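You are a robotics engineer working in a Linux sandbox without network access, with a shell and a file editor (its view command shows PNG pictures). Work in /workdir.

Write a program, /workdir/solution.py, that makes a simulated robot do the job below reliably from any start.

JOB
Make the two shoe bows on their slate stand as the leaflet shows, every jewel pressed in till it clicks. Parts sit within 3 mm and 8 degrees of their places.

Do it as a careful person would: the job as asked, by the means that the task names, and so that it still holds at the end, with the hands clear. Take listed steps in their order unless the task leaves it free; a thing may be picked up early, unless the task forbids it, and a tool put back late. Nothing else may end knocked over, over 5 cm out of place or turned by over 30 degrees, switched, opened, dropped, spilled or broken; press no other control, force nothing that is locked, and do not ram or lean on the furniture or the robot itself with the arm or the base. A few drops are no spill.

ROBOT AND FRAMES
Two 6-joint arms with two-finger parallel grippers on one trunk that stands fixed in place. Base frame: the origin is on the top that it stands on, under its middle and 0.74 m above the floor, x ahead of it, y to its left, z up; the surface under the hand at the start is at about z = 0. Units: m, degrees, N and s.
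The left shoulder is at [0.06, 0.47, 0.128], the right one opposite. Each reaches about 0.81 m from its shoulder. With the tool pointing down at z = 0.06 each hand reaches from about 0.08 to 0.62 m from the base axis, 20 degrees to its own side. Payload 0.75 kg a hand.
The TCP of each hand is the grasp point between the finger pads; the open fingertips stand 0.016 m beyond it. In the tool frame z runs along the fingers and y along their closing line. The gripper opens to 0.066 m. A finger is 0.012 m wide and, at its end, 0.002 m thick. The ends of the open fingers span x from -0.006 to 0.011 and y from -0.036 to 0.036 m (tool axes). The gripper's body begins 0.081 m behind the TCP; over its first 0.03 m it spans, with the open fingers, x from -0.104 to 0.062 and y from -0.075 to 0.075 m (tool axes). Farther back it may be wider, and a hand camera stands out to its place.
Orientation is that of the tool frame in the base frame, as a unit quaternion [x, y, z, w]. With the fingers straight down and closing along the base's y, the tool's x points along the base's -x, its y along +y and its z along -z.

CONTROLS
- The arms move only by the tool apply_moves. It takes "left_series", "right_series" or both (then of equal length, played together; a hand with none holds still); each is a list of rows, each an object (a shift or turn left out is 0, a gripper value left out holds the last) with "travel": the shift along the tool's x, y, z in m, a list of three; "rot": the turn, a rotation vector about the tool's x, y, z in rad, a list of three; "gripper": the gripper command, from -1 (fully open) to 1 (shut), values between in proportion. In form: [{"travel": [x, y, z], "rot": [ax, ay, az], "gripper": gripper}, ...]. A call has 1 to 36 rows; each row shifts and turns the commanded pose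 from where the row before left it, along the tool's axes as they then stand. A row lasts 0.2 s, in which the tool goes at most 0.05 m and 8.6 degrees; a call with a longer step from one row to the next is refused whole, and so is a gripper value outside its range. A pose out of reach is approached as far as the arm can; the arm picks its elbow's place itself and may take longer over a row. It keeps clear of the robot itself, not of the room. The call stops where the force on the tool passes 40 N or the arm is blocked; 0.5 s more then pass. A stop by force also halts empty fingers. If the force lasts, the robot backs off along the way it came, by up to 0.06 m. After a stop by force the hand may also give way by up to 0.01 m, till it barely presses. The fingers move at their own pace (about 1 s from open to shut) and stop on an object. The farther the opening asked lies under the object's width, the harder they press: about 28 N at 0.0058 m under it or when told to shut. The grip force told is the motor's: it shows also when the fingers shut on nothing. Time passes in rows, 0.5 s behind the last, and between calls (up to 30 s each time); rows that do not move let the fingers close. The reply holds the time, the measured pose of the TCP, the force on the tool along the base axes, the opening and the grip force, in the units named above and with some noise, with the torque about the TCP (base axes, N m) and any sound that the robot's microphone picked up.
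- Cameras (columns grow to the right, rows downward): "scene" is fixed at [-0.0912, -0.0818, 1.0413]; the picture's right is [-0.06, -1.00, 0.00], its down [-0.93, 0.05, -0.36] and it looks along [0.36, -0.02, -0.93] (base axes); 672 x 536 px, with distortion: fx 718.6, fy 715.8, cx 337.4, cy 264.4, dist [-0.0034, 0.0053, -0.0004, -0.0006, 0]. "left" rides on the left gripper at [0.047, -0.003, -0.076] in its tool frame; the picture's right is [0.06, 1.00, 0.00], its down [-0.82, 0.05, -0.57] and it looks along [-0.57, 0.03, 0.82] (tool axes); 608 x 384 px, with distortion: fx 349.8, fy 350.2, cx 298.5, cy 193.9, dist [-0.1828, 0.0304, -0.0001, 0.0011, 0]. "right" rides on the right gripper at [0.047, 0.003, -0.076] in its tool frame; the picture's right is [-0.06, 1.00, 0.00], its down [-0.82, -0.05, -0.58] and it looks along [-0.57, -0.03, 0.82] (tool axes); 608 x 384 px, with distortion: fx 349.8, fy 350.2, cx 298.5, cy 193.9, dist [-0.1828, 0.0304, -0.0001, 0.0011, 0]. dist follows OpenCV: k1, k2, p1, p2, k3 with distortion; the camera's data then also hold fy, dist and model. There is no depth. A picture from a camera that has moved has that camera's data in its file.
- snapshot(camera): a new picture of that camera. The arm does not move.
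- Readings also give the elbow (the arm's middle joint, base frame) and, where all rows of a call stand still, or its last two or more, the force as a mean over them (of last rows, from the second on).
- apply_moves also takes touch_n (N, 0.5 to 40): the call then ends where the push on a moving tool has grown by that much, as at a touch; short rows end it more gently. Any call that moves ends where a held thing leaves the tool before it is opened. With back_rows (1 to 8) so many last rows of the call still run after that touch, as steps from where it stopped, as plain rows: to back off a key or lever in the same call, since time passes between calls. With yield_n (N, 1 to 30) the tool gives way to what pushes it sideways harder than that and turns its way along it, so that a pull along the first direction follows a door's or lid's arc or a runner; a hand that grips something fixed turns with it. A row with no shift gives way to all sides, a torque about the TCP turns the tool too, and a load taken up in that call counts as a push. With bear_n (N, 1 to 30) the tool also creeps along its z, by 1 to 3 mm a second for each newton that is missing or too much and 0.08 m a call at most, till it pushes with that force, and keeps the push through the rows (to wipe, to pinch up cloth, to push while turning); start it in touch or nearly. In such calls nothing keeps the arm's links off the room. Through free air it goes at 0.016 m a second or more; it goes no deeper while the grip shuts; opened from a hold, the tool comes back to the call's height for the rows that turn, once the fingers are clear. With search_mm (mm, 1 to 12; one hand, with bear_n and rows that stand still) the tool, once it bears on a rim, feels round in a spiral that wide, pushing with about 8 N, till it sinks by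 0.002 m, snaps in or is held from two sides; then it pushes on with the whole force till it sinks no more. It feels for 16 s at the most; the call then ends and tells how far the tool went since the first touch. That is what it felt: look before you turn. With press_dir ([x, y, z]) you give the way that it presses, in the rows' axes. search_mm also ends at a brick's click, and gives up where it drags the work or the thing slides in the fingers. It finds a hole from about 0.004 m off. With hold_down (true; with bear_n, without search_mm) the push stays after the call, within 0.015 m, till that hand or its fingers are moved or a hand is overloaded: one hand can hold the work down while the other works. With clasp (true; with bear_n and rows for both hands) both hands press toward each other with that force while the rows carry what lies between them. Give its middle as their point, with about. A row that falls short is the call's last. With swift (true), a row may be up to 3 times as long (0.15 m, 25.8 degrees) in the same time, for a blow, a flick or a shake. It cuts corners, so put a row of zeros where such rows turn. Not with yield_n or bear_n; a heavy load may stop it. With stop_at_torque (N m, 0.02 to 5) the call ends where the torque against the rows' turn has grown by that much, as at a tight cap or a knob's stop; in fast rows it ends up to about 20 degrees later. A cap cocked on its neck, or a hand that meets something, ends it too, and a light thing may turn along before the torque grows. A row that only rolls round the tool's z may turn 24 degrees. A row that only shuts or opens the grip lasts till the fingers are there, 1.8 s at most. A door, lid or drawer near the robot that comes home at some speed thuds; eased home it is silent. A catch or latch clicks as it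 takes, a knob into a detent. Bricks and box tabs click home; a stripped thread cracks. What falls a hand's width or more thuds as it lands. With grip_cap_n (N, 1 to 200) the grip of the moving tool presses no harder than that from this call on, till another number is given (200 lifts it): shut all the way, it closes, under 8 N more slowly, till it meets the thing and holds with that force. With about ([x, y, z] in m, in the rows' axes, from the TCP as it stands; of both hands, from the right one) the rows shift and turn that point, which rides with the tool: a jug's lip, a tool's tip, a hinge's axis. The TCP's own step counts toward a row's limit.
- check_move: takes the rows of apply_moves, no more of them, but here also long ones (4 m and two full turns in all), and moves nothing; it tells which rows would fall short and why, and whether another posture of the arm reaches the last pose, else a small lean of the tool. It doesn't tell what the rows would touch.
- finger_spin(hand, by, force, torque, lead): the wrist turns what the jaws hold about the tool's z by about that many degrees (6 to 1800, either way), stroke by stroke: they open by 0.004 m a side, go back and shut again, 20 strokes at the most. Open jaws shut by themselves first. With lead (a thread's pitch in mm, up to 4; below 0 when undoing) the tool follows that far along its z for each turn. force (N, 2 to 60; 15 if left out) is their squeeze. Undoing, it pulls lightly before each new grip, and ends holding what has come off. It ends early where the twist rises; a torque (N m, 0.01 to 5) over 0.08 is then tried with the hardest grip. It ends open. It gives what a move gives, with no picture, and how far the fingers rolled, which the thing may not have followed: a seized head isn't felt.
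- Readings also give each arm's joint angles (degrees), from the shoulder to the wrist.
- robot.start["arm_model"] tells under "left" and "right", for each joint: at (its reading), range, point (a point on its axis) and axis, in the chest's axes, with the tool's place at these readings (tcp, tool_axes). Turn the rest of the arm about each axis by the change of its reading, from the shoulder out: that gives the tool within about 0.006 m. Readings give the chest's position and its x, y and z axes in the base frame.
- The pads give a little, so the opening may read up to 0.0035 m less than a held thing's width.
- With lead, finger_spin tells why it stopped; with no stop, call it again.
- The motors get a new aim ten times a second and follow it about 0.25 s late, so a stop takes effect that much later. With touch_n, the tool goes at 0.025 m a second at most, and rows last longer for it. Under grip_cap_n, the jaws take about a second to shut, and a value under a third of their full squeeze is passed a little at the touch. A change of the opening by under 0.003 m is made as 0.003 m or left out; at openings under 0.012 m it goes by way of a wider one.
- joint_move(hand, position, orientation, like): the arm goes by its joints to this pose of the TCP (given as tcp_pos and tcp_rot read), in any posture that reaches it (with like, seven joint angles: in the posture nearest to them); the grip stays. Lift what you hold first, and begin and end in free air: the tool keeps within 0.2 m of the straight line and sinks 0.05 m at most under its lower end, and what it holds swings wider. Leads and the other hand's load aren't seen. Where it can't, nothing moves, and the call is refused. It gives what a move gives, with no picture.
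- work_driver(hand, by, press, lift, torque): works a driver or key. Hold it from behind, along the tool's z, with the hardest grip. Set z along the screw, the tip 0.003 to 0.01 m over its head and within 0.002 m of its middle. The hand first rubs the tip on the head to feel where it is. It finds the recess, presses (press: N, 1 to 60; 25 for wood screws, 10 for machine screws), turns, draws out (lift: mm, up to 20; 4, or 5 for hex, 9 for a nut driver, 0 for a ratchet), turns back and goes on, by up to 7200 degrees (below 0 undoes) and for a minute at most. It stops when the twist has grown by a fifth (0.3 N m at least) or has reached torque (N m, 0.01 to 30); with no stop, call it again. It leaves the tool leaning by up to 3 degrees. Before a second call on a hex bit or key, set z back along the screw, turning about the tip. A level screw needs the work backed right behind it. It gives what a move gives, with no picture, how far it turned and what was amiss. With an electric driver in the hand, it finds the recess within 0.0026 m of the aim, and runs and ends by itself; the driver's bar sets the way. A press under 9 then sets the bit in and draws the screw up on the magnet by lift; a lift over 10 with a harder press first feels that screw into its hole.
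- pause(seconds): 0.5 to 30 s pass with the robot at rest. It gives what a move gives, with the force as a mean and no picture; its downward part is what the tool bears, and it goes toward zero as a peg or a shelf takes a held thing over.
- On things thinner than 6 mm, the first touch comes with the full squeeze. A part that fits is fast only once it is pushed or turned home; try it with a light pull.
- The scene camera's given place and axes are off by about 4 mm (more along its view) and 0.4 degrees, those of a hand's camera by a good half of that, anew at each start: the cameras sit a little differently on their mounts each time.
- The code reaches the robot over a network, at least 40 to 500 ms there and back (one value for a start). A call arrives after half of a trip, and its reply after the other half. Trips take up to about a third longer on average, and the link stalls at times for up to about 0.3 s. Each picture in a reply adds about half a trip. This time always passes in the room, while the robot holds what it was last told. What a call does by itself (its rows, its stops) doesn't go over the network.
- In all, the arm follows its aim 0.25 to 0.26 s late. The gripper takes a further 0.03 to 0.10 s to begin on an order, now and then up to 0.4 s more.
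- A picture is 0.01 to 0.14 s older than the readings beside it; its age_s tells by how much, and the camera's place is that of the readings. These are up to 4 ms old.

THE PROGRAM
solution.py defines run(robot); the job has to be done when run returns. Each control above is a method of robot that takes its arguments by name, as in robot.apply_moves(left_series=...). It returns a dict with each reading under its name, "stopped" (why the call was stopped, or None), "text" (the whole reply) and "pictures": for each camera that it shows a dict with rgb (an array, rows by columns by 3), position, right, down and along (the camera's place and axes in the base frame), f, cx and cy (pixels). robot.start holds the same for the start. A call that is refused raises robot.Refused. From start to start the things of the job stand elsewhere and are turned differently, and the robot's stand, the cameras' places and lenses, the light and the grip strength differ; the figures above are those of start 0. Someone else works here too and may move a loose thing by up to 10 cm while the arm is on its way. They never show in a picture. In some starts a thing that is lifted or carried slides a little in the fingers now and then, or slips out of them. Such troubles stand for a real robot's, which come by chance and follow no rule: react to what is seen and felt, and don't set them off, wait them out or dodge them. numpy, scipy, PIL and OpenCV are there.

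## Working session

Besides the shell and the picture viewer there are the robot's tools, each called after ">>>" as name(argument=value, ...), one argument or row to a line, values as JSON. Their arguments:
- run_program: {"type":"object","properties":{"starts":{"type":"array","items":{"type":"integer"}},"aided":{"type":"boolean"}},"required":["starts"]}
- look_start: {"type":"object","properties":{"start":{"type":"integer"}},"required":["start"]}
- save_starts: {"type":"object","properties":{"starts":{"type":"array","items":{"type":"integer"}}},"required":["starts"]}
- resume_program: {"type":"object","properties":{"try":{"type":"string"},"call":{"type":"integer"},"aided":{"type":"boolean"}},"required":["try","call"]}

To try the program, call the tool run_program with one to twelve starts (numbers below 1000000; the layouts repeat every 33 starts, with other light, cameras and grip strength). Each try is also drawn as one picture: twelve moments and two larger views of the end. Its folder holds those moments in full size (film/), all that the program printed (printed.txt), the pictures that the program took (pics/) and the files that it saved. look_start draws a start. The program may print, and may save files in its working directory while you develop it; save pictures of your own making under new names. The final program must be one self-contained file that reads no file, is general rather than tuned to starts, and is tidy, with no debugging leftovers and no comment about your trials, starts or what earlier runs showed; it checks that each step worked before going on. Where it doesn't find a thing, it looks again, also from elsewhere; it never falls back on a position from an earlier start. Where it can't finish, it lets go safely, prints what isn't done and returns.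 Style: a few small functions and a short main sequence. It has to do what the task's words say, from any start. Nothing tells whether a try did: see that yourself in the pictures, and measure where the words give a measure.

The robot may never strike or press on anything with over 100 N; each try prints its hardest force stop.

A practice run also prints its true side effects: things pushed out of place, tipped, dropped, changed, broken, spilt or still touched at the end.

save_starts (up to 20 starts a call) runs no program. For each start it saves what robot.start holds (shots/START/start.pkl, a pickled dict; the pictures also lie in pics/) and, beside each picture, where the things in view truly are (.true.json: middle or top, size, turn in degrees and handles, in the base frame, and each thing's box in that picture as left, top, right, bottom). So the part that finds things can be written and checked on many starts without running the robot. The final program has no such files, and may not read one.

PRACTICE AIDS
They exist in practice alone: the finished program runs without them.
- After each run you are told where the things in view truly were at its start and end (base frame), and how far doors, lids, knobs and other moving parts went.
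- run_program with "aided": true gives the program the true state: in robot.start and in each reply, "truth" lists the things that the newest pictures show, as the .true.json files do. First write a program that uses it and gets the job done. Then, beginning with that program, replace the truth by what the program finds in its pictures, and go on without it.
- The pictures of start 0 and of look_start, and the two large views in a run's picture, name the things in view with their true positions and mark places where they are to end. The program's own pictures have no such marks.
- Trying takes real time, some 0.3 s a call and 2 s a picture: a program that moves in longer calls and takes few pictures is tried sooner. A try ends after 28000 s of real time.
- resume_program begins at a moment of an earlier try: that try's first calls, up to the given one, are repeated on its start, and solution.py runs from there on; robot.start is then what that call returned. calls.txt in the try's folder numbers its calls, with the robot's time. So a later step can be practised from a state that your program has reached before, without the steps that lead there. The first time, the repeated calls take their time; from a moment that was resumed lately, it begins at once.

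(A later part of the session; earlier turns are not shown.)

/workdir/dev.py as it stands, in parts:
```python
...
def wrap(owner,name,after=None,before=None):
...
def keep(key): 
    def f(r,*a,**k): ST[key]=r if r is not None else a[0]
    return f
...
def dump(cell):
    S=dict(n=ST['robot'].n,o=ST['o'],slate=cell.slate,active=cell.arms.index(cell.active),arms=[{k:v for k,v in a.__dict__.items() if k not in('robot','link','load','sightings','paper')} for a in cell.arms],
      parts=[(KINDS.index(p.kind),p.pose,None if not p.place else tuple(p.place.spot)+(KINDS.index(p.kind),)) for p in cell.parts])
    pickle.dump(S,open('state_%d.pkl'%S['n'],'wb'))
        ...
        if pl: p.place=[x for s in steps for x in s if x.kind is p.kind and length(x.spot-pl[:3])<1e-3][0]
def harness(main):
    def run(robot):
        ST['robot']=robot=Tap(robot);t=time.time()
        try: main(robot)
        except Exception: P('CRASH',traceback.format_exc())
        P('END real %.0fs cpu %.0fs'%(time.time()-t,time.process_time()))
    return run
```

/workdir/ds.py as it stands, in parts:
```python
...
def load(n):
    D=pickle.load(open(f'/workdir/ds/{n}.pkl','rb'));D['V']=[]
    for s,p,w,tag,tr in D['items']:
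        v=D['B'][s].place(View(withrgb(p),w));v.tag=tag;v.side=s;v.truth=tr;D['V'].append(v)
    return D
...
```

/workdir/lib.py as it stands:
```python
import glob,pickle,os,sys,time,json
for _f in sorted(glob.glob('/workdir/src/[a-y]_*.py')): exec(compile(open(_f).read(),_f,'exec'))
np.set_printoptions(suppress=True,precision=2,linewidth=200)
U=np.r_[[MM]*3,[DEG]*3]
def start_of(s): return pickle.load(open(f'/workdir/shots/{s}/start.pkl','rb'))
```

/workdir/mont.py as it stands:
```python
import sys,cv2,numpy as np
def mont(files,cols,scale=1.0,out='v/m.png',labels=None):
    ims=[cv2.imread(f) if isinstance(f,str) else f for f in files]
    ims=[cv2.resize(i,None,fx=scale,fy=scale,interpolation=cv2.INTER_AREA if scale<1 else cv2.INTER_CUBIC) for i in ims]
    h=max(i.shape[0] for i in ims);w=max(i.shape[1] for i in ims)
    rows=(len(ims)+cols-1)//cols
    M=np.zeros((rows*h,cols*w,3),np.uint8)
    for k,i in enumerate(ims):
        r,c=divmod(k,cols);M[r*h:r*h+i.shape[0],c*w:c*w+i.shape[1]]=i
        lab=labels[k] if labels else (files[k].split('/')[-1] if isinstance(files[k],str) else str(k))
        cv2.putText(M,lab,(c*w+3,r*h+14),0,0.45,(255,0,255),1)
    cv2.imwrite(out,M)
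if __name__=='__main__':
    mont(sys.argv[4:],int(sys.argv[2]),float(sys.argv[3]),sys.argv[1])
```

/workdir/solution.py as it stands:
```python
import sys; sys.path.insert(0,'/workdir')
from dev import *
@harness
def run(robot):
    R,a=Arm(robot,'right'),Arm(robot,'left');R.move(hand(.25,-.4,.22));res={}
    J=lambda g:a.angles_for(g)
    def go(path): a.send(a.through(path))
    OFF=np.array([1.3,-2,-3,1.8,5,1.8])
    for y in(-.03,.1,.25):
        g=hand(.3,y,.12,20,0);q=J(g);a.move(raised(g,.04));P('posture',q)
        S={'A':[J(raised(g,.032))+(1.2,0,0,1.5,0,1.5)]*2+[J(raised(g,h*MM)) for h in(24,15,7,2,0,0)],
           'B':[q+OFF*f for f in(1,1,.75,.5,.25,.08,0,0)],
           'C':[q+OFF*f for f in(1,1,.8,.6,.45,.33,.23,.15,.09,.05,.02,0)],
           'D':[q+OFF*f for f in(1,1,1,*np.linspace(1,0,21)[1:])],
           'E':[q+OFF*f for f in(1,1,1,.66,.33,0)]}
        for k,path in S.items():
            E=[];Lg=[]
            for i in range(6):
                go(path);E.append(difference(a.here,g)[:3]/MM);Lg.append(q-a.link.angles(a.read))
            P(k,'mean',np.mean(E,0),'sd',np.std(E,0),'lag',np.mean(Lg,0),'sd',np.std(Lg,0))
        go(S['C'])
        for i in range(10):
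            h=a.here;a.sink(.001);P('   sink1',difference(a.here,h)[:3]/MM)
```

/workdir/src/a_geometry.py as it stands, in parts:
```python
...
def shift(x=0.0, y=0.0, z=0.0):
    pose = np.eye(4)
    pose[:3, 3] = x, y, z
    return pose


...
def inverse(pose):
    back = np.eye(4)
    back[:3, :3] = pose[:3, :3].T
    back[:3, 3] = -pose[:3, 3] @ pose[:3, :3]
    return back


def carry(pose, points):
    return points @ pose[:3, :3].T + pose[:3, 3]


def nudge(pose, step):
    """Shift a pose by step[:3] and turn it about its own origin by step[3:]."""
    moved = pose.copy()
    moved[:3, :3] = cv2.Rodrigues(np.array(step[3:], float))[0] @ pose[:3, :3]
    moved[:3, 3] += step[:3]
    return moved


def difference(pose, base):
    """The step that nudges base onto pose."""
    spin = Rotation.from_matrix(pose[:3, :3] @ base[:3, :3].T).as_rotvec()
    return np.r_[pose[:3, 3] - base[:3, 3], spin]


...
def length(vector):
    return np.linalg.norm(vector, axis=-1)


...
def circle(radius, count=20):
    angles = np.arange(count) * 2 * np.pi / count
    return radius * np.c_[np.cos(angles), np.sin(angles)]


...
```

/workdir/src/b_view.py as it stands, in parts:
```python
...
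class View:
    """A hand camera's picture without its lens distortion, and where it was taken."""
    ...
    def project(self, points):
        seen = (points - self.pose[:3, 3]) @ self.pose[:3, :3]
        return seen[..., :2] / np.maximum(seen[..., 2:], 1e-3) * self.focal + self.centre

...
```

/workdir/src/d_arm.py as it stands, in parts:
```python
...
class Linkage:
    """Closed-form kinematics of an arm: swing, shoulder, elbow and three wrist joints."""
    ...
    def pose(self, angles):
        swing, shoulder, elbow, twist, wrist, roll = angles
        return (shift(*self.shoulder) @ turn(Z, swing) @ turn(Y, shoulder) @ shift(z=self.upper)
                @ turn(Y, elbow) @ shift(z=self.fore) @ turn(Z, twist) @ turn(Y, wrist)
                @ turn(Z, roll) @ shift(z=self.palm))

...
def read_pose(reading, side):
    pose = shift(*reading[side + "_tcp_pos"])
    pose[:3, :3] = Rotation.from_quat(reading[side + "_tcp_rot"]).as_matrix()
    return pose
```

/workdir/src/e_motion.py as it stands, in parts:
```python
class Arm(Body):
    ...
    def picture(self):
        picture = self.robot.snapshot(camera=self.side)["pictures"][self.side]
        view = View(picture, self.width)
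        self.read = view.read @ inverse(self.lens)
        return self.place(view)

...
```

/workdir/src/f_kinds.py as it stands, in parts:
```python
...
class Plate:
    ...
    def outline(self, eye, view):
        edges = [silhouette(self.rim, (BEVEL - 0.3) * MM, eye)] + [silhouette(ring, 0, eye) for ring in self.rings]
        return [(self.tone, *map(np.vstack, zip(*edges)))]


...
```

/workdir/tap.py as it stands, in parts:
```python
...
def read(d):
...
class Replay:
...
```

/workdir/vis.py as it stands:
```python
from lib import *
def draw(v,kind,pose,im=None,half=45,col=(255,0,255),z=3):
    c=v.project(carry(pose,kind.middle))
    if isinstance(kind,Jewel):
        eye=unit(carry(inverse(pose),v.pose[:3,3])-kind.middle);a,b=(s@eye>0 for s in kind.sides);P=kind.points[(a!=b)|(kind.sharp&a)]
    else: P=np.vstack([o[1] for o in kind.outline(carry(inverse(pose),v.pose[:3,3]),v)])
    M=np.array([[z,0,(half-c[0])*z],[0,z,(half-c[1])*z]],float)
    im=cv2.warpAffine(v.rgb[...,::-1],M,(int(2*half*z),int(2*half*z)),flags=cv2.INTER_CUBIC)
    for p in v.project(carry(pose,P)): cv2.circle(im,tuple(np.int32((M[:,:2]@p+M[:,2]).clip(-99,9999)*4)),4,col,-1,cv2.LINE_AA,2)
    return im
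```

>>> run_program(
  starts=[0,1,2],
  aided=true,
)

```text
start 0: the program ran to its end; ended at 319 s after 127 calls; force stops 0; side effects: none; picture: runs/016_start0/film.png
truly, at the start (base frame, m): ribbon tail middle [0.241, 0.161, 0.015], turned -121.0 degrees; glitter bow middle [0.4, -0.453, 0.016], turned -102.0 degrees; ribbon tail middle [0.275, -0.339, 0.015], turned -32.0 degrees; glitter bow middle [0.43, 0.199, 0.016], turned 38.0 degrees; knot jewel middle [0.468, 0.086, 0.018], turned -174.0 degrees; knot jewel middle [0.416, -0.211, 0.018], turned -54.0 degrees; round jewel middle [0.367, 0.089, 0.018], turned 134.0 degrees; round jewel middle [0.429, 0.114, 0.018], turned 77.0 degrees; round jewel middle [0.37, -0.11, 0.018], turned 67.0 degrees; round jewel middle [0.461, -0.204, 0.018], turned -104.0 degrees; round jewel middle [0.427, 0.044, 0.018], turned 133.0 degrees; round jewel middle [0.396, -0.011, 0.018], turned -54.0 degrees; round jewel middle [0.467, 0.036, 0.018], turned 44.0 degrees; round jewel middle [0.39, 0.036, 0.018], turned 90.0 degrees; slate bow stand middle [0.283, -0.08, 0.028], turned -90.0 degrees; bow project board middle [0.345, -0.08, 0.005], turned -90.0 degrees
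truly, at the end (base frame, m): ribbon tail middle [0.241, 0.161, 0.015], turned -121.0 degrees; glitter bow middle [0.4, -0.453, 0.016], turned -102.0 degrees; ribbon tail middle [0.275, -0.339, 0.015], turned -32.0 degrees; glitter bow middle [0.43, 0.199, 0.016], turned 38.0 degrees; knot jewel middle [0.468, 0.086, 0.018], turned -174.0 degrees; knot jewel middle [0.416, -0.211, 0.018], turned -54.0 degrees; round jewel middle [0.367, 0.089, 0.018], turned 134.0 degrees; round jewel middle [0.429, 0.114, 0.018], turned 77.0 degrees; round jewel middle [0.37, -0.11, 0.018], turned 67.0 degrees; round jewel middle [0.461, -0.204, 0.018], turned -104.0 degrees; round jewel middle [0.427, 0.044, 0.018], turned 133.0 degrees; round jewel middle [0.396, -0.011, 0.018], turned -54.0 degrees; round jewel middle [0.467, 0.036, 0.018], turned 44.0 degrees; round jewel middle [0.39, 0.036, 0.018], turned 90.0 degrees; napkin middle [0.341, 0.511, 0.016], its own corners [[0.477, 0.509, 0.001], [0.377, 0.469, 0.002], [0.251, 0.572, 0.001], [0.357, 0.633, 0.001]], 31% lying open; slate bow stand middle [0.283, -0.08, 0.028], turned -90.0 degrees

start 1: the program ran to its end; ended at 355 s after 127 calls; force stops 0; side effects: none; picture: runs/016_start1/film.png
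truly, at the start (base frame, m): ribbon tail middle [0.186, 0.272, 0.011], turned 87.0 degrees; glitter bow middle [0.393, -0.338, 0.016], turned -105.0 degrees; ribbon tail middle [0.264, -0.34, 0.015], turned 89.0 degrees; glitter bow middle [0.438, 0.29, 0.016], turned -101.0 degrees; knot jewel middle [0.42, 0.12, 0.018], turned -90.0 degrees; knot jewel middle [0.472, 0.048, 0.018], turned 96.0 degrees; round jewel middle [0.395, 0.17, 0.018], turned 130.0 degrees; round jewel middle [0.421, -0.133, 0.018], turned -154.0 degrees; round jewel middle [0.376, -0.229, 0.018], turned 57.0 degrees; round jewel middle [0.478, -0.061, 0.018], turned 57.0 degrees; round jewel middle [0.482, 0.106, 0.018], turned 37.0 degrees; round jewel middle [0.392, -0.039, 0.018], turned 32.0 degrees; round jewel middle [0.43, 0.167, 0.018], turned -90.0 degrees; round jewel middle [0.38, 0.092, 0.018], turned 48.0 degrees; slate bow stand middle [0.283, -0.03, 0.028], turned -90.0 degrees; bow project board middle [0.345, -0.03, 0.005], turned -90.0 degrees
truly, at the end (base frame, m): ribbon tail middle [0.186, 0.272, 0.011], turned 87.0 degrees; glitter bow middle [0.393, -0.338, 0.016], turned -105.0 degrees; ribbon tail middle [0.264, -0.34, 0.015], turned 89.0 degrees; glitter bow middle [0.438, 0.29, 0.016], turned -101.0 degrees; knot jewel middle [0.42, 0.12, 0.018], turned -90.0 degrees; knot jewel middle [0.472, 0.048, 0.018], turned 96.0 degrees; round jewel middle [0.395, 0.17, 0.018], turned 130.0 degrees; round jewel middle [0.421, -0.133, 0.018], turned -154.0 degrees; round jewel middle [0.376, -0.229, 0.018], turned 57.0 degrees; round jewel middle [0.482, 0.106, 0.018], turned 37.0 degrees; round jewel middle [0.392, -0.039, 0.018], turned 32.0 degrees; round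 jewel middle [0.43, 0.167, 0.018], turned -90.0 degrees; round jewel middle [0.38, 0.092, 0.018], turned 48.0 degrees; slate bow stand middle [0.283, -0.03, 0.028], turned -90.0 degrees; bow project board middle [0.345, -0.03, 0.005], turned -90.0 degrees; napkin middle [0.341, 0.561, 0.016], its own corners [[0.477, 0.559, 0.001], [0.377, 0.519, 0.002], [0.251, 0.622, 0.001], [0.357, 0.683, 0.001]], 31% lying open

start 2: the program ran to its end; ended at 304 s after 127 calls; force stops 0; side effects: none; picture: runs/016_start2/film.png
truly, at the start (base frame, m): ribbon tail middle [0.175, 0.07, 0.009], turned 31.0 degrees; glitter bow middle [0.436, -0.54, 0.016], turned -152.0 degrees; ribbon tail middle [0.255, -0.457, 0.015], turned -19.0 degrees; glitter bow middle [0.48, 0.131, 0.016], turned 142.0 degrees; knot jewel middle [0.407, -0.169, 0.018], turned -164.0 degrees; knot jewel middle [0.452, -0.331, 0.018], turned 116.0 degrees; round jewel middle [0.393, -0.07, 0.018], turned 84.0 degrees; round jewel middle [0.458, -0.379, 0.018], turned -131.0 degrees; round jewel middle [0.394, -0.378, 0.018], turned 3.0 degrees; round jewel middle [0.442, -0.225, 0.018], turned 99.0 degrees; round jewel middle [0.404, -0.017, 0.018], turned 77.0 degrees; round jewel middle [0.365, -0.335, 0.018], turned -107.0 degrees; round jewel middle [0.478, -0.049, 0.018], turned 73.0 degrees; round jewel middle [0.366, -0.159, 0.018], turned 16.0 degrees; bow project board middle [0.345, -0.18, 0.005], turned -90.0 degrees; slate bow stand middle [0.283, -0.18, 0.028], turned -90.0 degrees
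truly, at the end (base frame, m): ribbon tail middle [0.175, 0.07, 0.009], turned 31.0 degrees; glitter bow middle [0.436, -0.54, 0.016], turned -152.0 degrees; ribbon tail middle [0.255, -0.457, 0.015], turned -19.0 degrees; glitter bow middle [0.48, 0.131, 0.016], turned 142.0 degrees; knot jewel middle [0.407, -0.169, 0.018], turned -164.0 degrees; knot jewel middle [0.452, -0.331, 0.018], turned 116.0 degrees; round jewel middle [0.393, -0.07, 0.018], turned 84.0 degrees; round jewel middle [0.458, -0.379, 0.018], turned -131.0 degrees; round jewel middle [0.394, -0.378, 0.018], turned 3.0 degrees; round jewel middle [0.442, -0.225, 0.018], turned 99.0 degrees; round jewel middle [0.404, -0.017, 0.018], turned 77.0 degrees; round jewel middle [0.365, -0.335, 0.018], turned -107.0 degrees; round jewel middle [0.478, -0.049, 0.018], turned 73.0 degrees; round jewel middle [0.366, -0.159, 0.018], turned 16.0 degrees; napkin middle [0.341, 0.411, 0.016], its own corners [[0.477, 0.409, 0.001], [0.377, 0.369, 0.002], [0.251, 0.472, 0.001], [0.357, 0.533, 0.001]], 31% lying open; slate bow stand middle [0.283, -0.18, 0.028], turned -90.0 degrees
```

```bash
cd /workdir; for s in 0 1 2; do grep -v "sink " runs/016_start$s/log.txt | awk '/sink1/{$1="";$2="";printf "%s",$0;next}{print "\n" $0}' | grep -v '^$' | cut -c1-260; done
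```

```text
  2 posture [-64.05  57.56  24.12   0.    98.33 -84.05]
  8 A mean [  0.76  -0.56 -13.17] sd [0.46 0.21 0.32] lag [ 0.1  -2.32  1.8  -0.38 -1.06  0.  ] sd [0.06 0.12 0.24 0.05 0.18 0.1 ]
 14 B mean [3.05 0.31 4.33] sd [0.41 0.11 0.94] lag [-0.13 -0.25  1.3  -0.43 -0.73 -0.08] sd [0.04 0.29 0.52 0.13 0.37 0.12]
 20 C mean [2.58 0.31 2.18] sd [0.43 0.21 1.47] lag [-0.1  -0.42  1.21 -0.4  -0.72  0.03] sd [0.01 0.24 0.21 0.1  0.2  0.06]
 26 D mean [1.52 0.31 4.17] sd [0.55 0.46 1.66] lag [-0.08 -0.24  1.26 -0.2  -0.88  0.  ] sd [0.05 0.31 0.33 0.13 0.35 0.11]
 32 E mean [ 0.73 -0.12  8.11] sd [0.37 0.35 0.9 ] lag [-0.   -0.29  2.11 -0.15 -1.52  0.11] sd [0.05 0.16 0.39 0.12 0.27 0.09]
  [-0.51 -0.46 -2. ]  [ 0. -0.3 -0.9]  [ 0. -0. -1.4]  [-0.01 0.03 -2.4 ]  [-0.48 0.58 -3.99]  [-0.11 0.13 -1.4 ]  [ 0.2 -0.2 -2. ]  [ 0. -0.4 -1.4]  [-0.1 0.1 -1.5]  [ 0. 0. -0.1]
 44 posture [-56.65  28.91  72.68   0.    78.41 -76.65]
 50 A mean [-0.28 -0.91  6.63] sd [0.46 0.48 0.93] lag [ 0.05  0.36  0.75  0.1  -0.8   0.01] sd [0.07 0.04 0.17 0.13 0.16 0.1 ]
 56 B mean [ 0.68 -0.01  8.46] sd [0.43 0.35 0.22] lag [-0.04  0.68  0.63 -0.08 -0.72  0.08] sd [0.08 0.08 0.11 0.05 0.14 0.1 ]
 62 C mean [ 0.96 -0.12  8.49] sd [0.37 0.13 0.38] lag [-0.07  0.56  0.81 -0.05 -0.87  0.01] sd [0.04 0.11 0.21 0.15 0.22 0.13]
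 68 D mean [ 2.92  1.09 10.75] sd [1.33 0.67 0.96] lag [-0.44  0.51  1.32  0.09 -1.48 -0.31] sd [0.25 0.12 0.35 0.15 0.38 0.31]
 74 E mean [ 4.89  1.78 12.64] sd [0.35 0.43 0.33] lag [-0.79  0.47  1.74  0.29 -1.86 -0.82] sd [0.07 0.08 0.16 0.12 0.1  0.16]
  [-0.5 -0.4 -0.5]  [-0.4 0.2 -1.9]  [ 0.06 -0.07 -1.1 ]  [ 0.11 -0.33 -0.9 ]  [-0.21 0.23 -0.9 ]  [ 0.1 -0. -1.4]  [ 0. -0. -0.9]  [ 0. 0. -0.3]  [ 0. -0.1 -1.4]  [-0.1 -0. -1.2]
 86 posture [-42.04   8.   100.54   0.    71.46 -62.04]
 92 A mean [ 3.87  0.53 11.11] sd [0.36 0.57 0.37] lag [-1.    0.36  1.81  0.76 -1.9  -1.16] sd [0.12 0.08 0.04 0.04 0.07 0.08]
 98 B mean [ 4.1   0.94 10.27] sd [0.32 0.31 0.46] lag [-0.94  0.3   1.71  0.54 -1.79 -1.06] sd [0.04 0.08 0.13 0.11 0.19 0.11]
104 C mean [3.52 1.   9.25] sd [0.51 0.27 0.45] lag [-0.84  0.26  1.56  0.48 -1.7  -1.17] sd [0.08 0.11 0.18 0.2  0.16 0.19]
110 D mean [ 4.75  2.12 10.1 ] sd [0.66 0.39 0.66] lag [-1.28  0.14  1.85  0.71 -2.06 -1.73] sd [0.22 0.09 0.2  0.17 0.22 0.32]
116 E mean [ 5.19  3.9  10.75] sd [0.16 0.39 0.23] lag [-1.71  0.31  1.78  0.96 -2.19 -2.1 ] sd [0.06 0.08 0.05 0.14 0.11 0.13]
  [ 0.31 -0.23 -0.5 ]  [-0.2 0. -1.3]  [ 0.24 -0.33 -0.41]  [0.1 0.3 0. ]  [-0.2 -0. -0.7]  [-0.2 0.3 -1.4]  [-0.2 -0.1 -1.4]  [ 0.2 -0.2 -1. ]  [ 0. -0. -1.3]  [-0.2 0.2 -1.3]
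127 END real 313s cpu 1s
  2 posture [-64.04  57.56  24.07   0.    98.37 -84.04]
  8 A mean [  0.62  -0.16 -14.64] sd [0.54 0.59 0.81] lag [ 0.16 -2.33  1.53 -0.55 -0.96 -0.09] sd [0.08 0.28 0.47 0.03 0.33 0.09]
 14 B mean [2.91 0.52 1.57] sd [0.37 0.34 1.49] lag [-0.07 -0.45  1.15 -0.58 -0.67 -0.11] sd [0.02 0.16 0.4  0.1  0.25 0.1 ]
 20 C mean [2.72 0.61 0.54] sd [0.39 0.31 1.37] lag [-0.07 -0.55  1.15 -0.54 -0.72 -0.03] sd [0.04 0.26 0.23 0.13 0.23 0.04]
 26 D mean [1.82 1.05 2.2 ] sd [0.51 0.49 1.56] lag [-0.07 -0.43  1.23 -0.38 -0.99 -0.11] sd [0.05 0.3  0.71 0.09 0.53 0.07]
 32 E mean [1.09 0.12 4.73] sd [0.79 0.9  1.28] lag [ 0.01 -0.62  2.09 -0.32 -1.52  0.03] sd [0.11 0.39 0.55 0.08 0.26 0.17]
  [ 0. -0.8 -0.5]  [ 0.1 -0.4 -1.6]  [-0.1 0.2 -2.1]  [-0.14 0.23 -2.2 ]  [-0. -0.1 -0.2]  [-0.25 0.29 -4. ]  [ 0.11 -0.23 -0.2 ]  [ 0.11 -0.33 -0.2 ]  [-0.01 0.23 -3.5 ]  [-0.11 0.03 -1.6 ]
 44 posture [-56.64  28.9   72.65   0.    78.45 -76.64]
 50 A mean [-0.25 -0.33  5.82] sd [0.66 0.36 0.44] lag [ 0.14  0.33  0.64 -0.19 -0.79  0.21] sd [0.08 0.02 0.11 0.04 0.08 0.11]
 56 B mean [ 0.74 -0.23  6.35] sd [0.55 0.45 0.26] lag [ 0.06  0.29  0.8  -0.26 -0.86  0.2 ] sd [0.06 0.11 0.2  0.13 0.17 0.1 ]
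 62 C mean [ 1.16 -0.87  5.57] sd [0.48 0.52 0.37] lag [ 0.08  0.07  0.98 -0.31 -0.88  0.12] sd [0.07 0.04 0.08 0.18 0.13 0.14]
 68 D mean [3.63 0.66 8.44] sd [1.14 1.08 1.03] lag [-0.31  0.05  1.57 -0.26 -1.59 -0.23] sd [0.24 0.13 0.13 0.12 0.14 0.22]
 74 E mean [ 5.53  1.67 10.27] sd [0.33 0.43 0.63] lag [-0.73  0.01  1.98  0.02 -2.04 -0.81] sd [0.1  0.09 0.25 0.13 0.21 0.13]
  [ 0.07 -0.04 -0.89]  [-0.21 0.33 -1.5 ]  [ 0.11 -0.53 -0.8 ]  [-0.3 0.3 -1.4]  [ 0.3 -0.4 -0.5]  [-0.2 0.4 -1.2]  [-0.2 0. -1.3]  [ 0.4 -0.3 -0.8]  [-0.6 0.4 -1.2]  [ 0.3 -0.2 -0.7]
 86 posture [-42.03   8.   100.5    0.    71.5  -62.03]
 92 A mean [5.13 0.87 9.86] sd [0.21 0.4  0.36] lag [-0.85 -0.07  2.05  0.23 -2.04 -0.88] sd [0.08 0.13 0.16 0.08 0.19 0.1 ]
 98 B mean [5.08 0.71 9.34] sd [0.44 0.4  0.69] lag [-0.85 -0.03  1.9   0.28 -1.82 -1.05] sd [0.16 0.08 0.05 0.11 0.08 0.19]
104 C mean [4.52 0.84 9.22] sd [0.56 0.35 0.73] lag [-0.81 -0.11  1.97  0.28 -2.05 -1.02] sd [0.04 0.09 0.16 0.13 0.22 0.07]
110 D mean [ 6.27  1.98 10.49] sd [0.52 0.78 0.53] lag [-1.25 -0.19  2.32  0.42 -2.38 -1.52] sd [0.29 0.16 0.19 0.26 0.24 0.45]
116 E mean [ 6.42  3.09 11.85] sd [0.33 0.13 0.11] lag [-1.52 -0.11  2.49  0.6  -2.79 -1.92] sd [0.06 0.06 0.08 0.08 0.1  0.06]
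  [ 0.21 -0.33 -0.5 ]  [-0.4 -0.5 -0.6]  [-0.24 0.43 -2.59]  [ 0.54 -0.43 -0.41]  [-0.3 -0.2 -0.3]  [-0.1 0.3 -0.7]  [ 0.3 -0.3 -1.3]  [-0.74 0.53 -1.79]  [ 0.24 -0.23 -0.41]  [-0.5 0.3 -1.3]
127 END real 336s cpu 1s
  2 posture [-64.05  57.62  23.98   0.    98.4  -84.05]
  8 A mean [  0.53   0.1  -11.86] sd [0.72 0.33 0.3 ] lag [ 0.09 -1.58  0.66 -0.38 -0.39 -0.  ] sd [0.09 0.43 0.77 0.13 0.48 0.16]
 14 B mean [2.79 0.81 5.91] sd [0.34 0.48 0.43] lag [-0.11  0.38  0.43 -0.49 -0.21 -0.05] sd [0.03 0.07 0.09 0.1  0.1  0.05]
 20 C mean [2.3  1.09 4.33] sd [0.41 0.37 1.24] lag [-0.14  0.49 -0.08 -0.33  0.06 -0.15] sd [0.04 0.18 0.38 0.15 0.24 0.04]
 26 D mean [1.6  0.68 7.2 ] sd [0.83 0.49 1.24] lag [-0.07  0.19  1.04 -0.28 -0.8  -0.02] sd [0.06 0.18 0.34 0.12 0.24 0.11]
 32 E mean [ 0.63 -0.08  8.76] sd [0.57 0.38 1.1 ] lag [-0.02  0.06  1.59 -0.1  -1.14  0.02] sd [0.05 0.29 0.46 0.06 0.31 0.1 ]
  [ 0. 0. -0.2]  [-0.09 -0.03 -0.1 ]  [ 0.23 -0.49 -1.21]  [-0.13 0.09 -1.99]  [-0.11 -0.07 -2. ]  [-0.04 0.46 -2.2 ]  [-0.31 0.13 -2.4 ]  [ 0. -0. -0.1]  [ 0.21 -0.53 -0.1 ]  [-0.11 -0.07 -2.8 ]
 44 posture [-56.65  28.93  72.62   0.    78.45 -76.65]
 50 A mean [-0.43 -0.6   7.87] sd [0.56 0.57 0.75] lag [ 0.02  0.66  0.53  0.15 -0.62  0.03] sd [0.09 0.03 0.16 0.09 0.22 0.09]
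 56 B mean [0.91 0.18 9.61] sd [0.4  0.32 0.61] lag [-0.11  0.9   0.53 -0.01 -0.59 -0.12] sd [0.09 0.1  0.15 0.11 0.13 0.23]
 62 C mean [ 0.93 -0.18  9.22] sd [0.37 0.39 0.39] lag [-0.02  0.77  0.64 -0.13 -0.65  0.  ] sd [0.07 0.07 0.04 0.11 0.1  0.18]
 68 D mean [ 3.1   1.22 11.33] sd [1.51 1.17 1.32] lag [-0.41  0.71  1.14 -0.03 -1.25 -0.38] sd [0.29 0.15 0.34 0.17 0.37 0.41]
 74 E mean [ 5.37  1.63 14.1 ] sd [0.42 0.41 0.46] lag [-0.91  0.59  1.85  0.45 -1.88 -0.98] sd [0.04 0.08 0.16 0.1  0.15 0.15]
  [-0.81 0.43 -1.4 ]  [-0.1 -0.4 -1.2]  [ 0.2 -0.3 -0.5]  [-0.5 0.3 -1.2]  [ 0.21 -0.43 -0.3 ]  [ 0.4 -0.5 -1.1]  [-0.4 0.7 -1.6]  [ 0.2 -0.3 -0.3]  [-0.5 0.4 -1.4]  [ 0.2 -0.4 -0.4]
 86 posture [-42.05   8.02 100.49   0.    71.49 -62.05]
 92 A mean [ 4.2   0.29 11.32] sd [0.53 0.62 0.4 ] lag [-1.01  0.4   1.79  0.77 -1.77 -1.25] sd [0.12 0.11 0.14 0.06 0.16 0.12]
 98 B mean [ 4.74  0.2  10.67] sd [0.46 0.48 0.59] lag [-1.01  0.31  1.78  0.7  -1.62 -1.31] sd [0.12 0.05 0.13 0.11 0.13 0.11]
104 C mean [ 4.27  0.96 10.52] sd [0.29 0.34 0.39] lag [-1.04  0.43  1.6   0.68 -1.6  -1.37] sd [0.1  0.15 0.15 0.09 0.15 0.22]
110 D mean [ 4.94  1.53 11.57] sd [0.8  0.61 0.76] lag [-1.4   0.29  1.97  1.   -2.09 -1.85] sd [0.24 0.09 0.18 0.2  0.2  0.27]
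116 E mean [ 5.31  2.44 13.02] sd [0.76 1.01 0.42] lag [-1.62  0.31  2.24  1.09 -2.54 -2.05] sd [0.14 0.2  0.18 0.1  0.14 0.23]
  [-0.06 -1.53 -1.31]  [-0.2 0.2 -0.5]  [-0.3 -0.1 -0.5]  [ 0.31 -0.13 -1.1 ]  [ 0.1 -0.1 -1. ]  [-0.41 0.73 -1.3 ]  [-0.19 -0.13 -1. ]  [ 0.26 -0.17 -1.19]  [ 0.19 -0.37 -0.6 ]  [ 0.04 0.07 -1.41]
127 END real 301s cpu 1s
```

```bash
cd /workdir; head -c 1200 runs/016_start0/calls.txt; cat > t_r.py <<'EOF'
from lib import *
from tap import *
st,L=read('runs/016_start0');side='left';lk=Linkage(st['arm_model'][side],st['chest position'])
def comp(mode,aim,t,r):
    t=np.array(t);r=np.array(r)
    if mode=='plain': return aim@nudge(np.eye(4),np.r_[t,r])
    if mode=='r4': return aim@nudge(np.eye(4),np.r_[t.round(4),r])
    if mode=='r4r3': return aim@nudge(np.eye(4),np.r_[t.round(4),r.round(3)])
    if mode=='r4r4': return aim@nudge(np.eye(4),np.r_[t.round(4),r.round(4)])
    if mode=='after': return aim@nudge(np.eye(4),np.r_[0,0,0,r])@shift(*t)
    if mode=='mid': return aim@nudge(np.eye(4),np.r_[0,0,0,r/2])@shift(*t)@nudge(np.eye(4),np.r_[0,0,0,r/2])
for mode in('plain','r4','r4r3','r4r4','after','mid'):
    aim=read_pose(st,side);o={}
    for n,(name,kw,r) in enumerate(L,1):
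        if side+'_series' in kw:
            for row in kw[side+'_series']: aim=comp(mode,aim,row['travel'],row['rot'])
            o[n]=difference(read_pose(r,side),aim)/U
    print(mode)
    for n in(20,26,32,62,68,74,104,110,116): print('  ',n,o[n])
EOF
python t_r.py
```

```text
1 2.3 s apply_moves
2 4.1 s apply_moves
3 6.4 s apply_moves
4 8.7 s apply_moves
5 11.1 s apply_moves
6 13.5 s apply_moves
7 15.8 s apply_moves
8 18.2 s apply_moves
9 20.7 s apply_moves
10 23.2 s apply_moves
11 25.7 s apply_moves
12 28.2 s apply_moves
13 30.7 s apply_moves
14 33.3 s apply_moves
15 36.6 s apply_moves
16 39.9 s apply_moves
17 43.2 s apply_moves
18 46.5 s apply_moves
19 49.9 s apply_moves
20 53.2 s apply_moves
21 58.7 s apply_moves
22 64.2 s apply_moves
23 69.8 s apply_moves
24 75.3 s apply_moves
25 80.9 s apply_moves
26 86.4 s apply_moves
27 88.5 s apply_moves
28 90.6 s apply_moves
29 92.7 s apply_moves
30 94.8 s apply_moves
31 97.0 s apply_moves
32 99.1 s apply_moves
33 102.4 s apply_moves
34 103.3 s apply_moves
35 104.2 s apply_moves
36 105.2 s apply_moves
37 106.1 s apply_moves
38 107.0 s apply_moves
39 107.9 s apply_moves
40 108.8 s apply_moves
41 109.7 s apply_moves
42 110.6 s apply_moves
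43 111.6 s apply_moves
44 113.1 s apply_moves
45 115.4 s apply_moves
46 117.7 s apply_moves
47 120.0 s apply_moves
48 122.3 s apply_moves
49 124.7 s apply_moves
50 127.0 s apply_moves
51 129.3 s apply_moves
52 131.6 s apply_moves
53 133.9 s apply_moves
54 136.2 s apply_moves
55 plain
   20 [ 2.78 -0.03  4.3  -0.24 -0.62  0.28]
   26 [0.38 1.17 5.   0.23 0.04 0.15]
   32 [ 0.28  0.17  8.7  -0.17 -0.38  0.04]
   62 [ 1.18 -0.13  8.7  -0.19 -0.27  0.17]
   68 [ 4.88  2.27 12.2  -0.27  0.19  0.04]
   74 [ 5.38  2.47 12.5  -0.47  0.03  0.04]
   104 [ 3.18  1.37  8.7  -0.27  0.19 -0.3 ]
   110 [ 5.48  2.77 11.1  -0.48  0.73 -0.19]
   116 [ 5.18  4.67 10.8  -0.46  0.62 -0.08]
r4
   20 [ 2.81  0.18  4.26 -0.24 -0.62  0.28]
   26 [1.77 1.57 2.34 0.23 0.04 0.15]
   32 [ 1.49  0.69  5.1  -0.17 -0.38  0.04]
   62 [ 2.34  0.66  5.02 -0.19 -0.27  0.17]
   68 [ 1.7   0.74  4.65 -0.27  0.19  0.04]
   74 [ 1.97  0.94  5.21 -0.47  0.03  0.04]
   104 [ 0.66  0.49  3.26 -0.27  0.19 -0.3 ]
   110 [ 0.66 -0.15  3.93 -0.48  0.73 -0.19]
   116 [ 0.75  1.41  4.11 -0.46  0.62 -0.08]
r4r3
   20 [ 2.94  0.23  4.1  -0.36 -1.1   0.86]
   26 [ 2.18  1.23  2.22 -0.61 -2.53  1.39]
   32 [ 1.93  0.38  4.97 -1.01 -2.95  1.63]
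   62 [-0.97  0.58  2.85 -0.84 -3.56  1.87]
   68 [-1.18  0.63  2.55 -2.69 -6.57 -0.68]
   74 [-0.94  0.88  3.14 -2.91 -6.72 -1.01]
   104 [ 0.26  0.49 -5.34 -3.03 -6.74 -1.34]
   110 [-0.65  0.05 -4.34 -2.52 -3.31 -2.53]
   116 [-0.56  1.56 -4.16 -2.49 -3.42 -2.42]
r4r4
   20 [ 2.73  0.18  4.27 -0.25 -0.47  0.18]
   26 [1.69 1.54 2.38 0.16 0.32 0.02]
   32 [ 1.39  0.65  5.16 -0.29 -0.05 -0.13]
   62 [ 2.59  0.65  4.81 -0.27  0.16 -0.07]
   68 [ 1.98  0.68  4.42 -0.38  0.67 -0.2 ]
   74 [ 2.24  0.88  4.99 -0.62  0.5  -0.24]
   104 [ 1.62  0.46  2.64 -0.34  0.72 -0.58]
   110 [ 1.6  -0.2   3.3  -0.59  1.47 -0.46]
   116 [ 1.68  1.38  3.48 -0.54  1.36 -0.35]
after
   20 [ 2.69  6.92 -5.55 -0.24 -0.62  0.28]
   26 [ 3.32  9.8  -6.72  0.23  0.04  0.15]
   32 [ 7.8  11.34 -5.87 -0.17 -0.38  0.04]
   62 [ 21.82  25.12 -17.75  -0.19  -0.27   0.17]
   68 [ 29.52  31.82 -17.37  -0.27   0.19   0.04]
   74 [ 35.08  37.47 -21.05  -0.47   0.03   0.04]
   104 [ 40.56  52.27 -34.78  -0.27   0.19  -0.3 ]
   110 [ 44.98  58.21 -34.92  -0.48   0.73  -0.19]
   116 [ 47.35  65.87 -38.46  -0.46   0.62  -0.08]
mid
   20 [ 2.74  3.55 -0.64 -0.24 -0.62  0.28]
   26 [ 1.85  5.59 -0.88  0.23  0.04  0.15]
   32 [ 4.04  5.86  1.39 -0.17 -0.38  0.04]
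   62 [11.47 12.6  -4.6  -0.19 -0.27  0.17]
   68 [17.15 17.15 -2.68 -0.27  0.19  0.04]
   74 [20.17 20.07 -4.39 -0.47  0.03  0.04]
   104 [ 21.77  26.92 -13.2   -0.27   0.19  -0.3 ]
   110 [ 25.12  30.59 -12.09  -0.48   0.73  -0.19]
   116 [ 26.15  35.37 -14.03  -0.46   0.62  -0.08]
```

```bash
cd /workdir; ls runs/015_start0/pics | head -5; python - <<'EOF'
p='/workdir/dev.py';s=open(p).read()
s=s.replace("def harness(main):",'''SF=open('samples.pkl','wb')
def vrec(v): return dict(pic=v.number,pose=v.pose,tips=v.tips,tint=v.tint,width=v.width,free=np.packbits(v.free>0),meta=v.meta)
def sample(tag,part,view,*a):
    pickle.dump(dict(tag=tag,n=ST['robot'].n,view=vrec(view),kind=KINDS.index(part.kind),guess=part.pose,args=a,truth=ST['robot'].last,o=ST['o'],caller=sys._getframe(4 if tag=='follow' else 3).f_code.co_name),SF);SF.flush()
wrap(lib,'follow',before=lambda part,view,*a:sample('follow',part,view,*a))
def numbered(r,v,picture,width): v.meta={k:x for k,x in picture.items() if k!='rgb'};v.number=ST.get('pics',0)+1
wrap(lib.View,'__init__',numbered)
def harness(main):''')
open(p,'w').write(s)
EOF
cat > rp.py <<'EOF'
import sys,os,shutil
d=os.path.abspath(sys.argv[1]);os.makedirs(d+'/replay',exist_ok=True);os.chdir(d+'/replay');sys.path.insert(0,'/workdir')
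import tap
ns={};exec(open(d+'/solution.py').read(),ns)
try: ns['run'](tap.Replay(d))
except tap.End as e: print('end',e)
EOF
for s in 0 1 9; do python rp.py runs/015_start$s; cp runs/015_start$s/replay/samples.pkl runs/015_start$s/; tail -1 runs/015_start$s/replay/log.txt; done
cat > smp.py <<'EOF'
from lib import *
from vis import draw
from mont import mont
WORD={TAIL:'tail',RED:'glitter',BLUE:'glitter',KNOT:'knot',GREEN:'round',YELLOW:'round'}
def view_of(d,r):
    fs=sorted([f for f in glob.glob(d+'/pics/*.png') if not os.path.basename(f).startswith('000_')],key=lambda f:int(os.path.basename(f).split('_')[0]))
    v=View(dict(r['meta'],rgb=cv2.imread(fs[r['pic']-1])[...,::-1].copy()),r['width']);v.pose,v.tips,v.tint=r['pose'],r['tips'],r['tint']
    v.free=np.unpackbits(r['free'])[:760*460].reshape(460,760);return v
def samples(d,keep=lambda s:True):
    f=open(d+'/samples.pkl','rb');o=None
    while True:
        try: s=pickle.load(f)
        except Exception: return
        s['kind']=KINDS[s['kind']];s['d']=d
        if keep(s): s['v']=view_of(d,s['view']);yield s
def true_of(s,spot):
    if s['o'] is None: return None
    T=[t for t in s['truth'] or [] if WORD[s['kind']] in t['name']]
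    if not T: return None
    t=min(T,key=lambda t:length(t['centre']-s['o']-spot));return dict(t,centre=t['centre']-s['o'])
def centre(kind,pose): return carry(pose,np.array([0,-.0235,.0046]) if kind is TAIL else Z*(.006 if isinstance(kind,Plate) else .008))
EOF
python - <<'EOF'
from smp import *
ims=[];lab=[]
for d,ns in(('runs/015_start0',(57,)),('runs/015_start1',(59,74,138)),('runs/015_start9',(58,117))):
    for s in samples(d,lambda s:s['n'] in ns):
        v=s['v'];im=v.rgb[...,::-1].copy();im[v.free==0]//=2;k=s['kind']
        for p in v.project(carry(s['guess'],k.outline(carry(inverse(s['guess']),v.pose[:3,3]),v)[0][1])): cv2.circle(im,tuple(np.int32(p.clip(-99,999))),1,(255,0,255),-1)
        ims.append(im);lab.append('%s %d %s'%(d,s['n'],s['caller']))
mont(ims,2,1,'v/m.png',lab)
EOF
```

```text
000_left.json
000_left.png
000_right.json
000_right.png
000_scene.json
232 END real 21s cpu 21s
253 END real 15s cpu 16s
176 END real 21s cpu 22s
```

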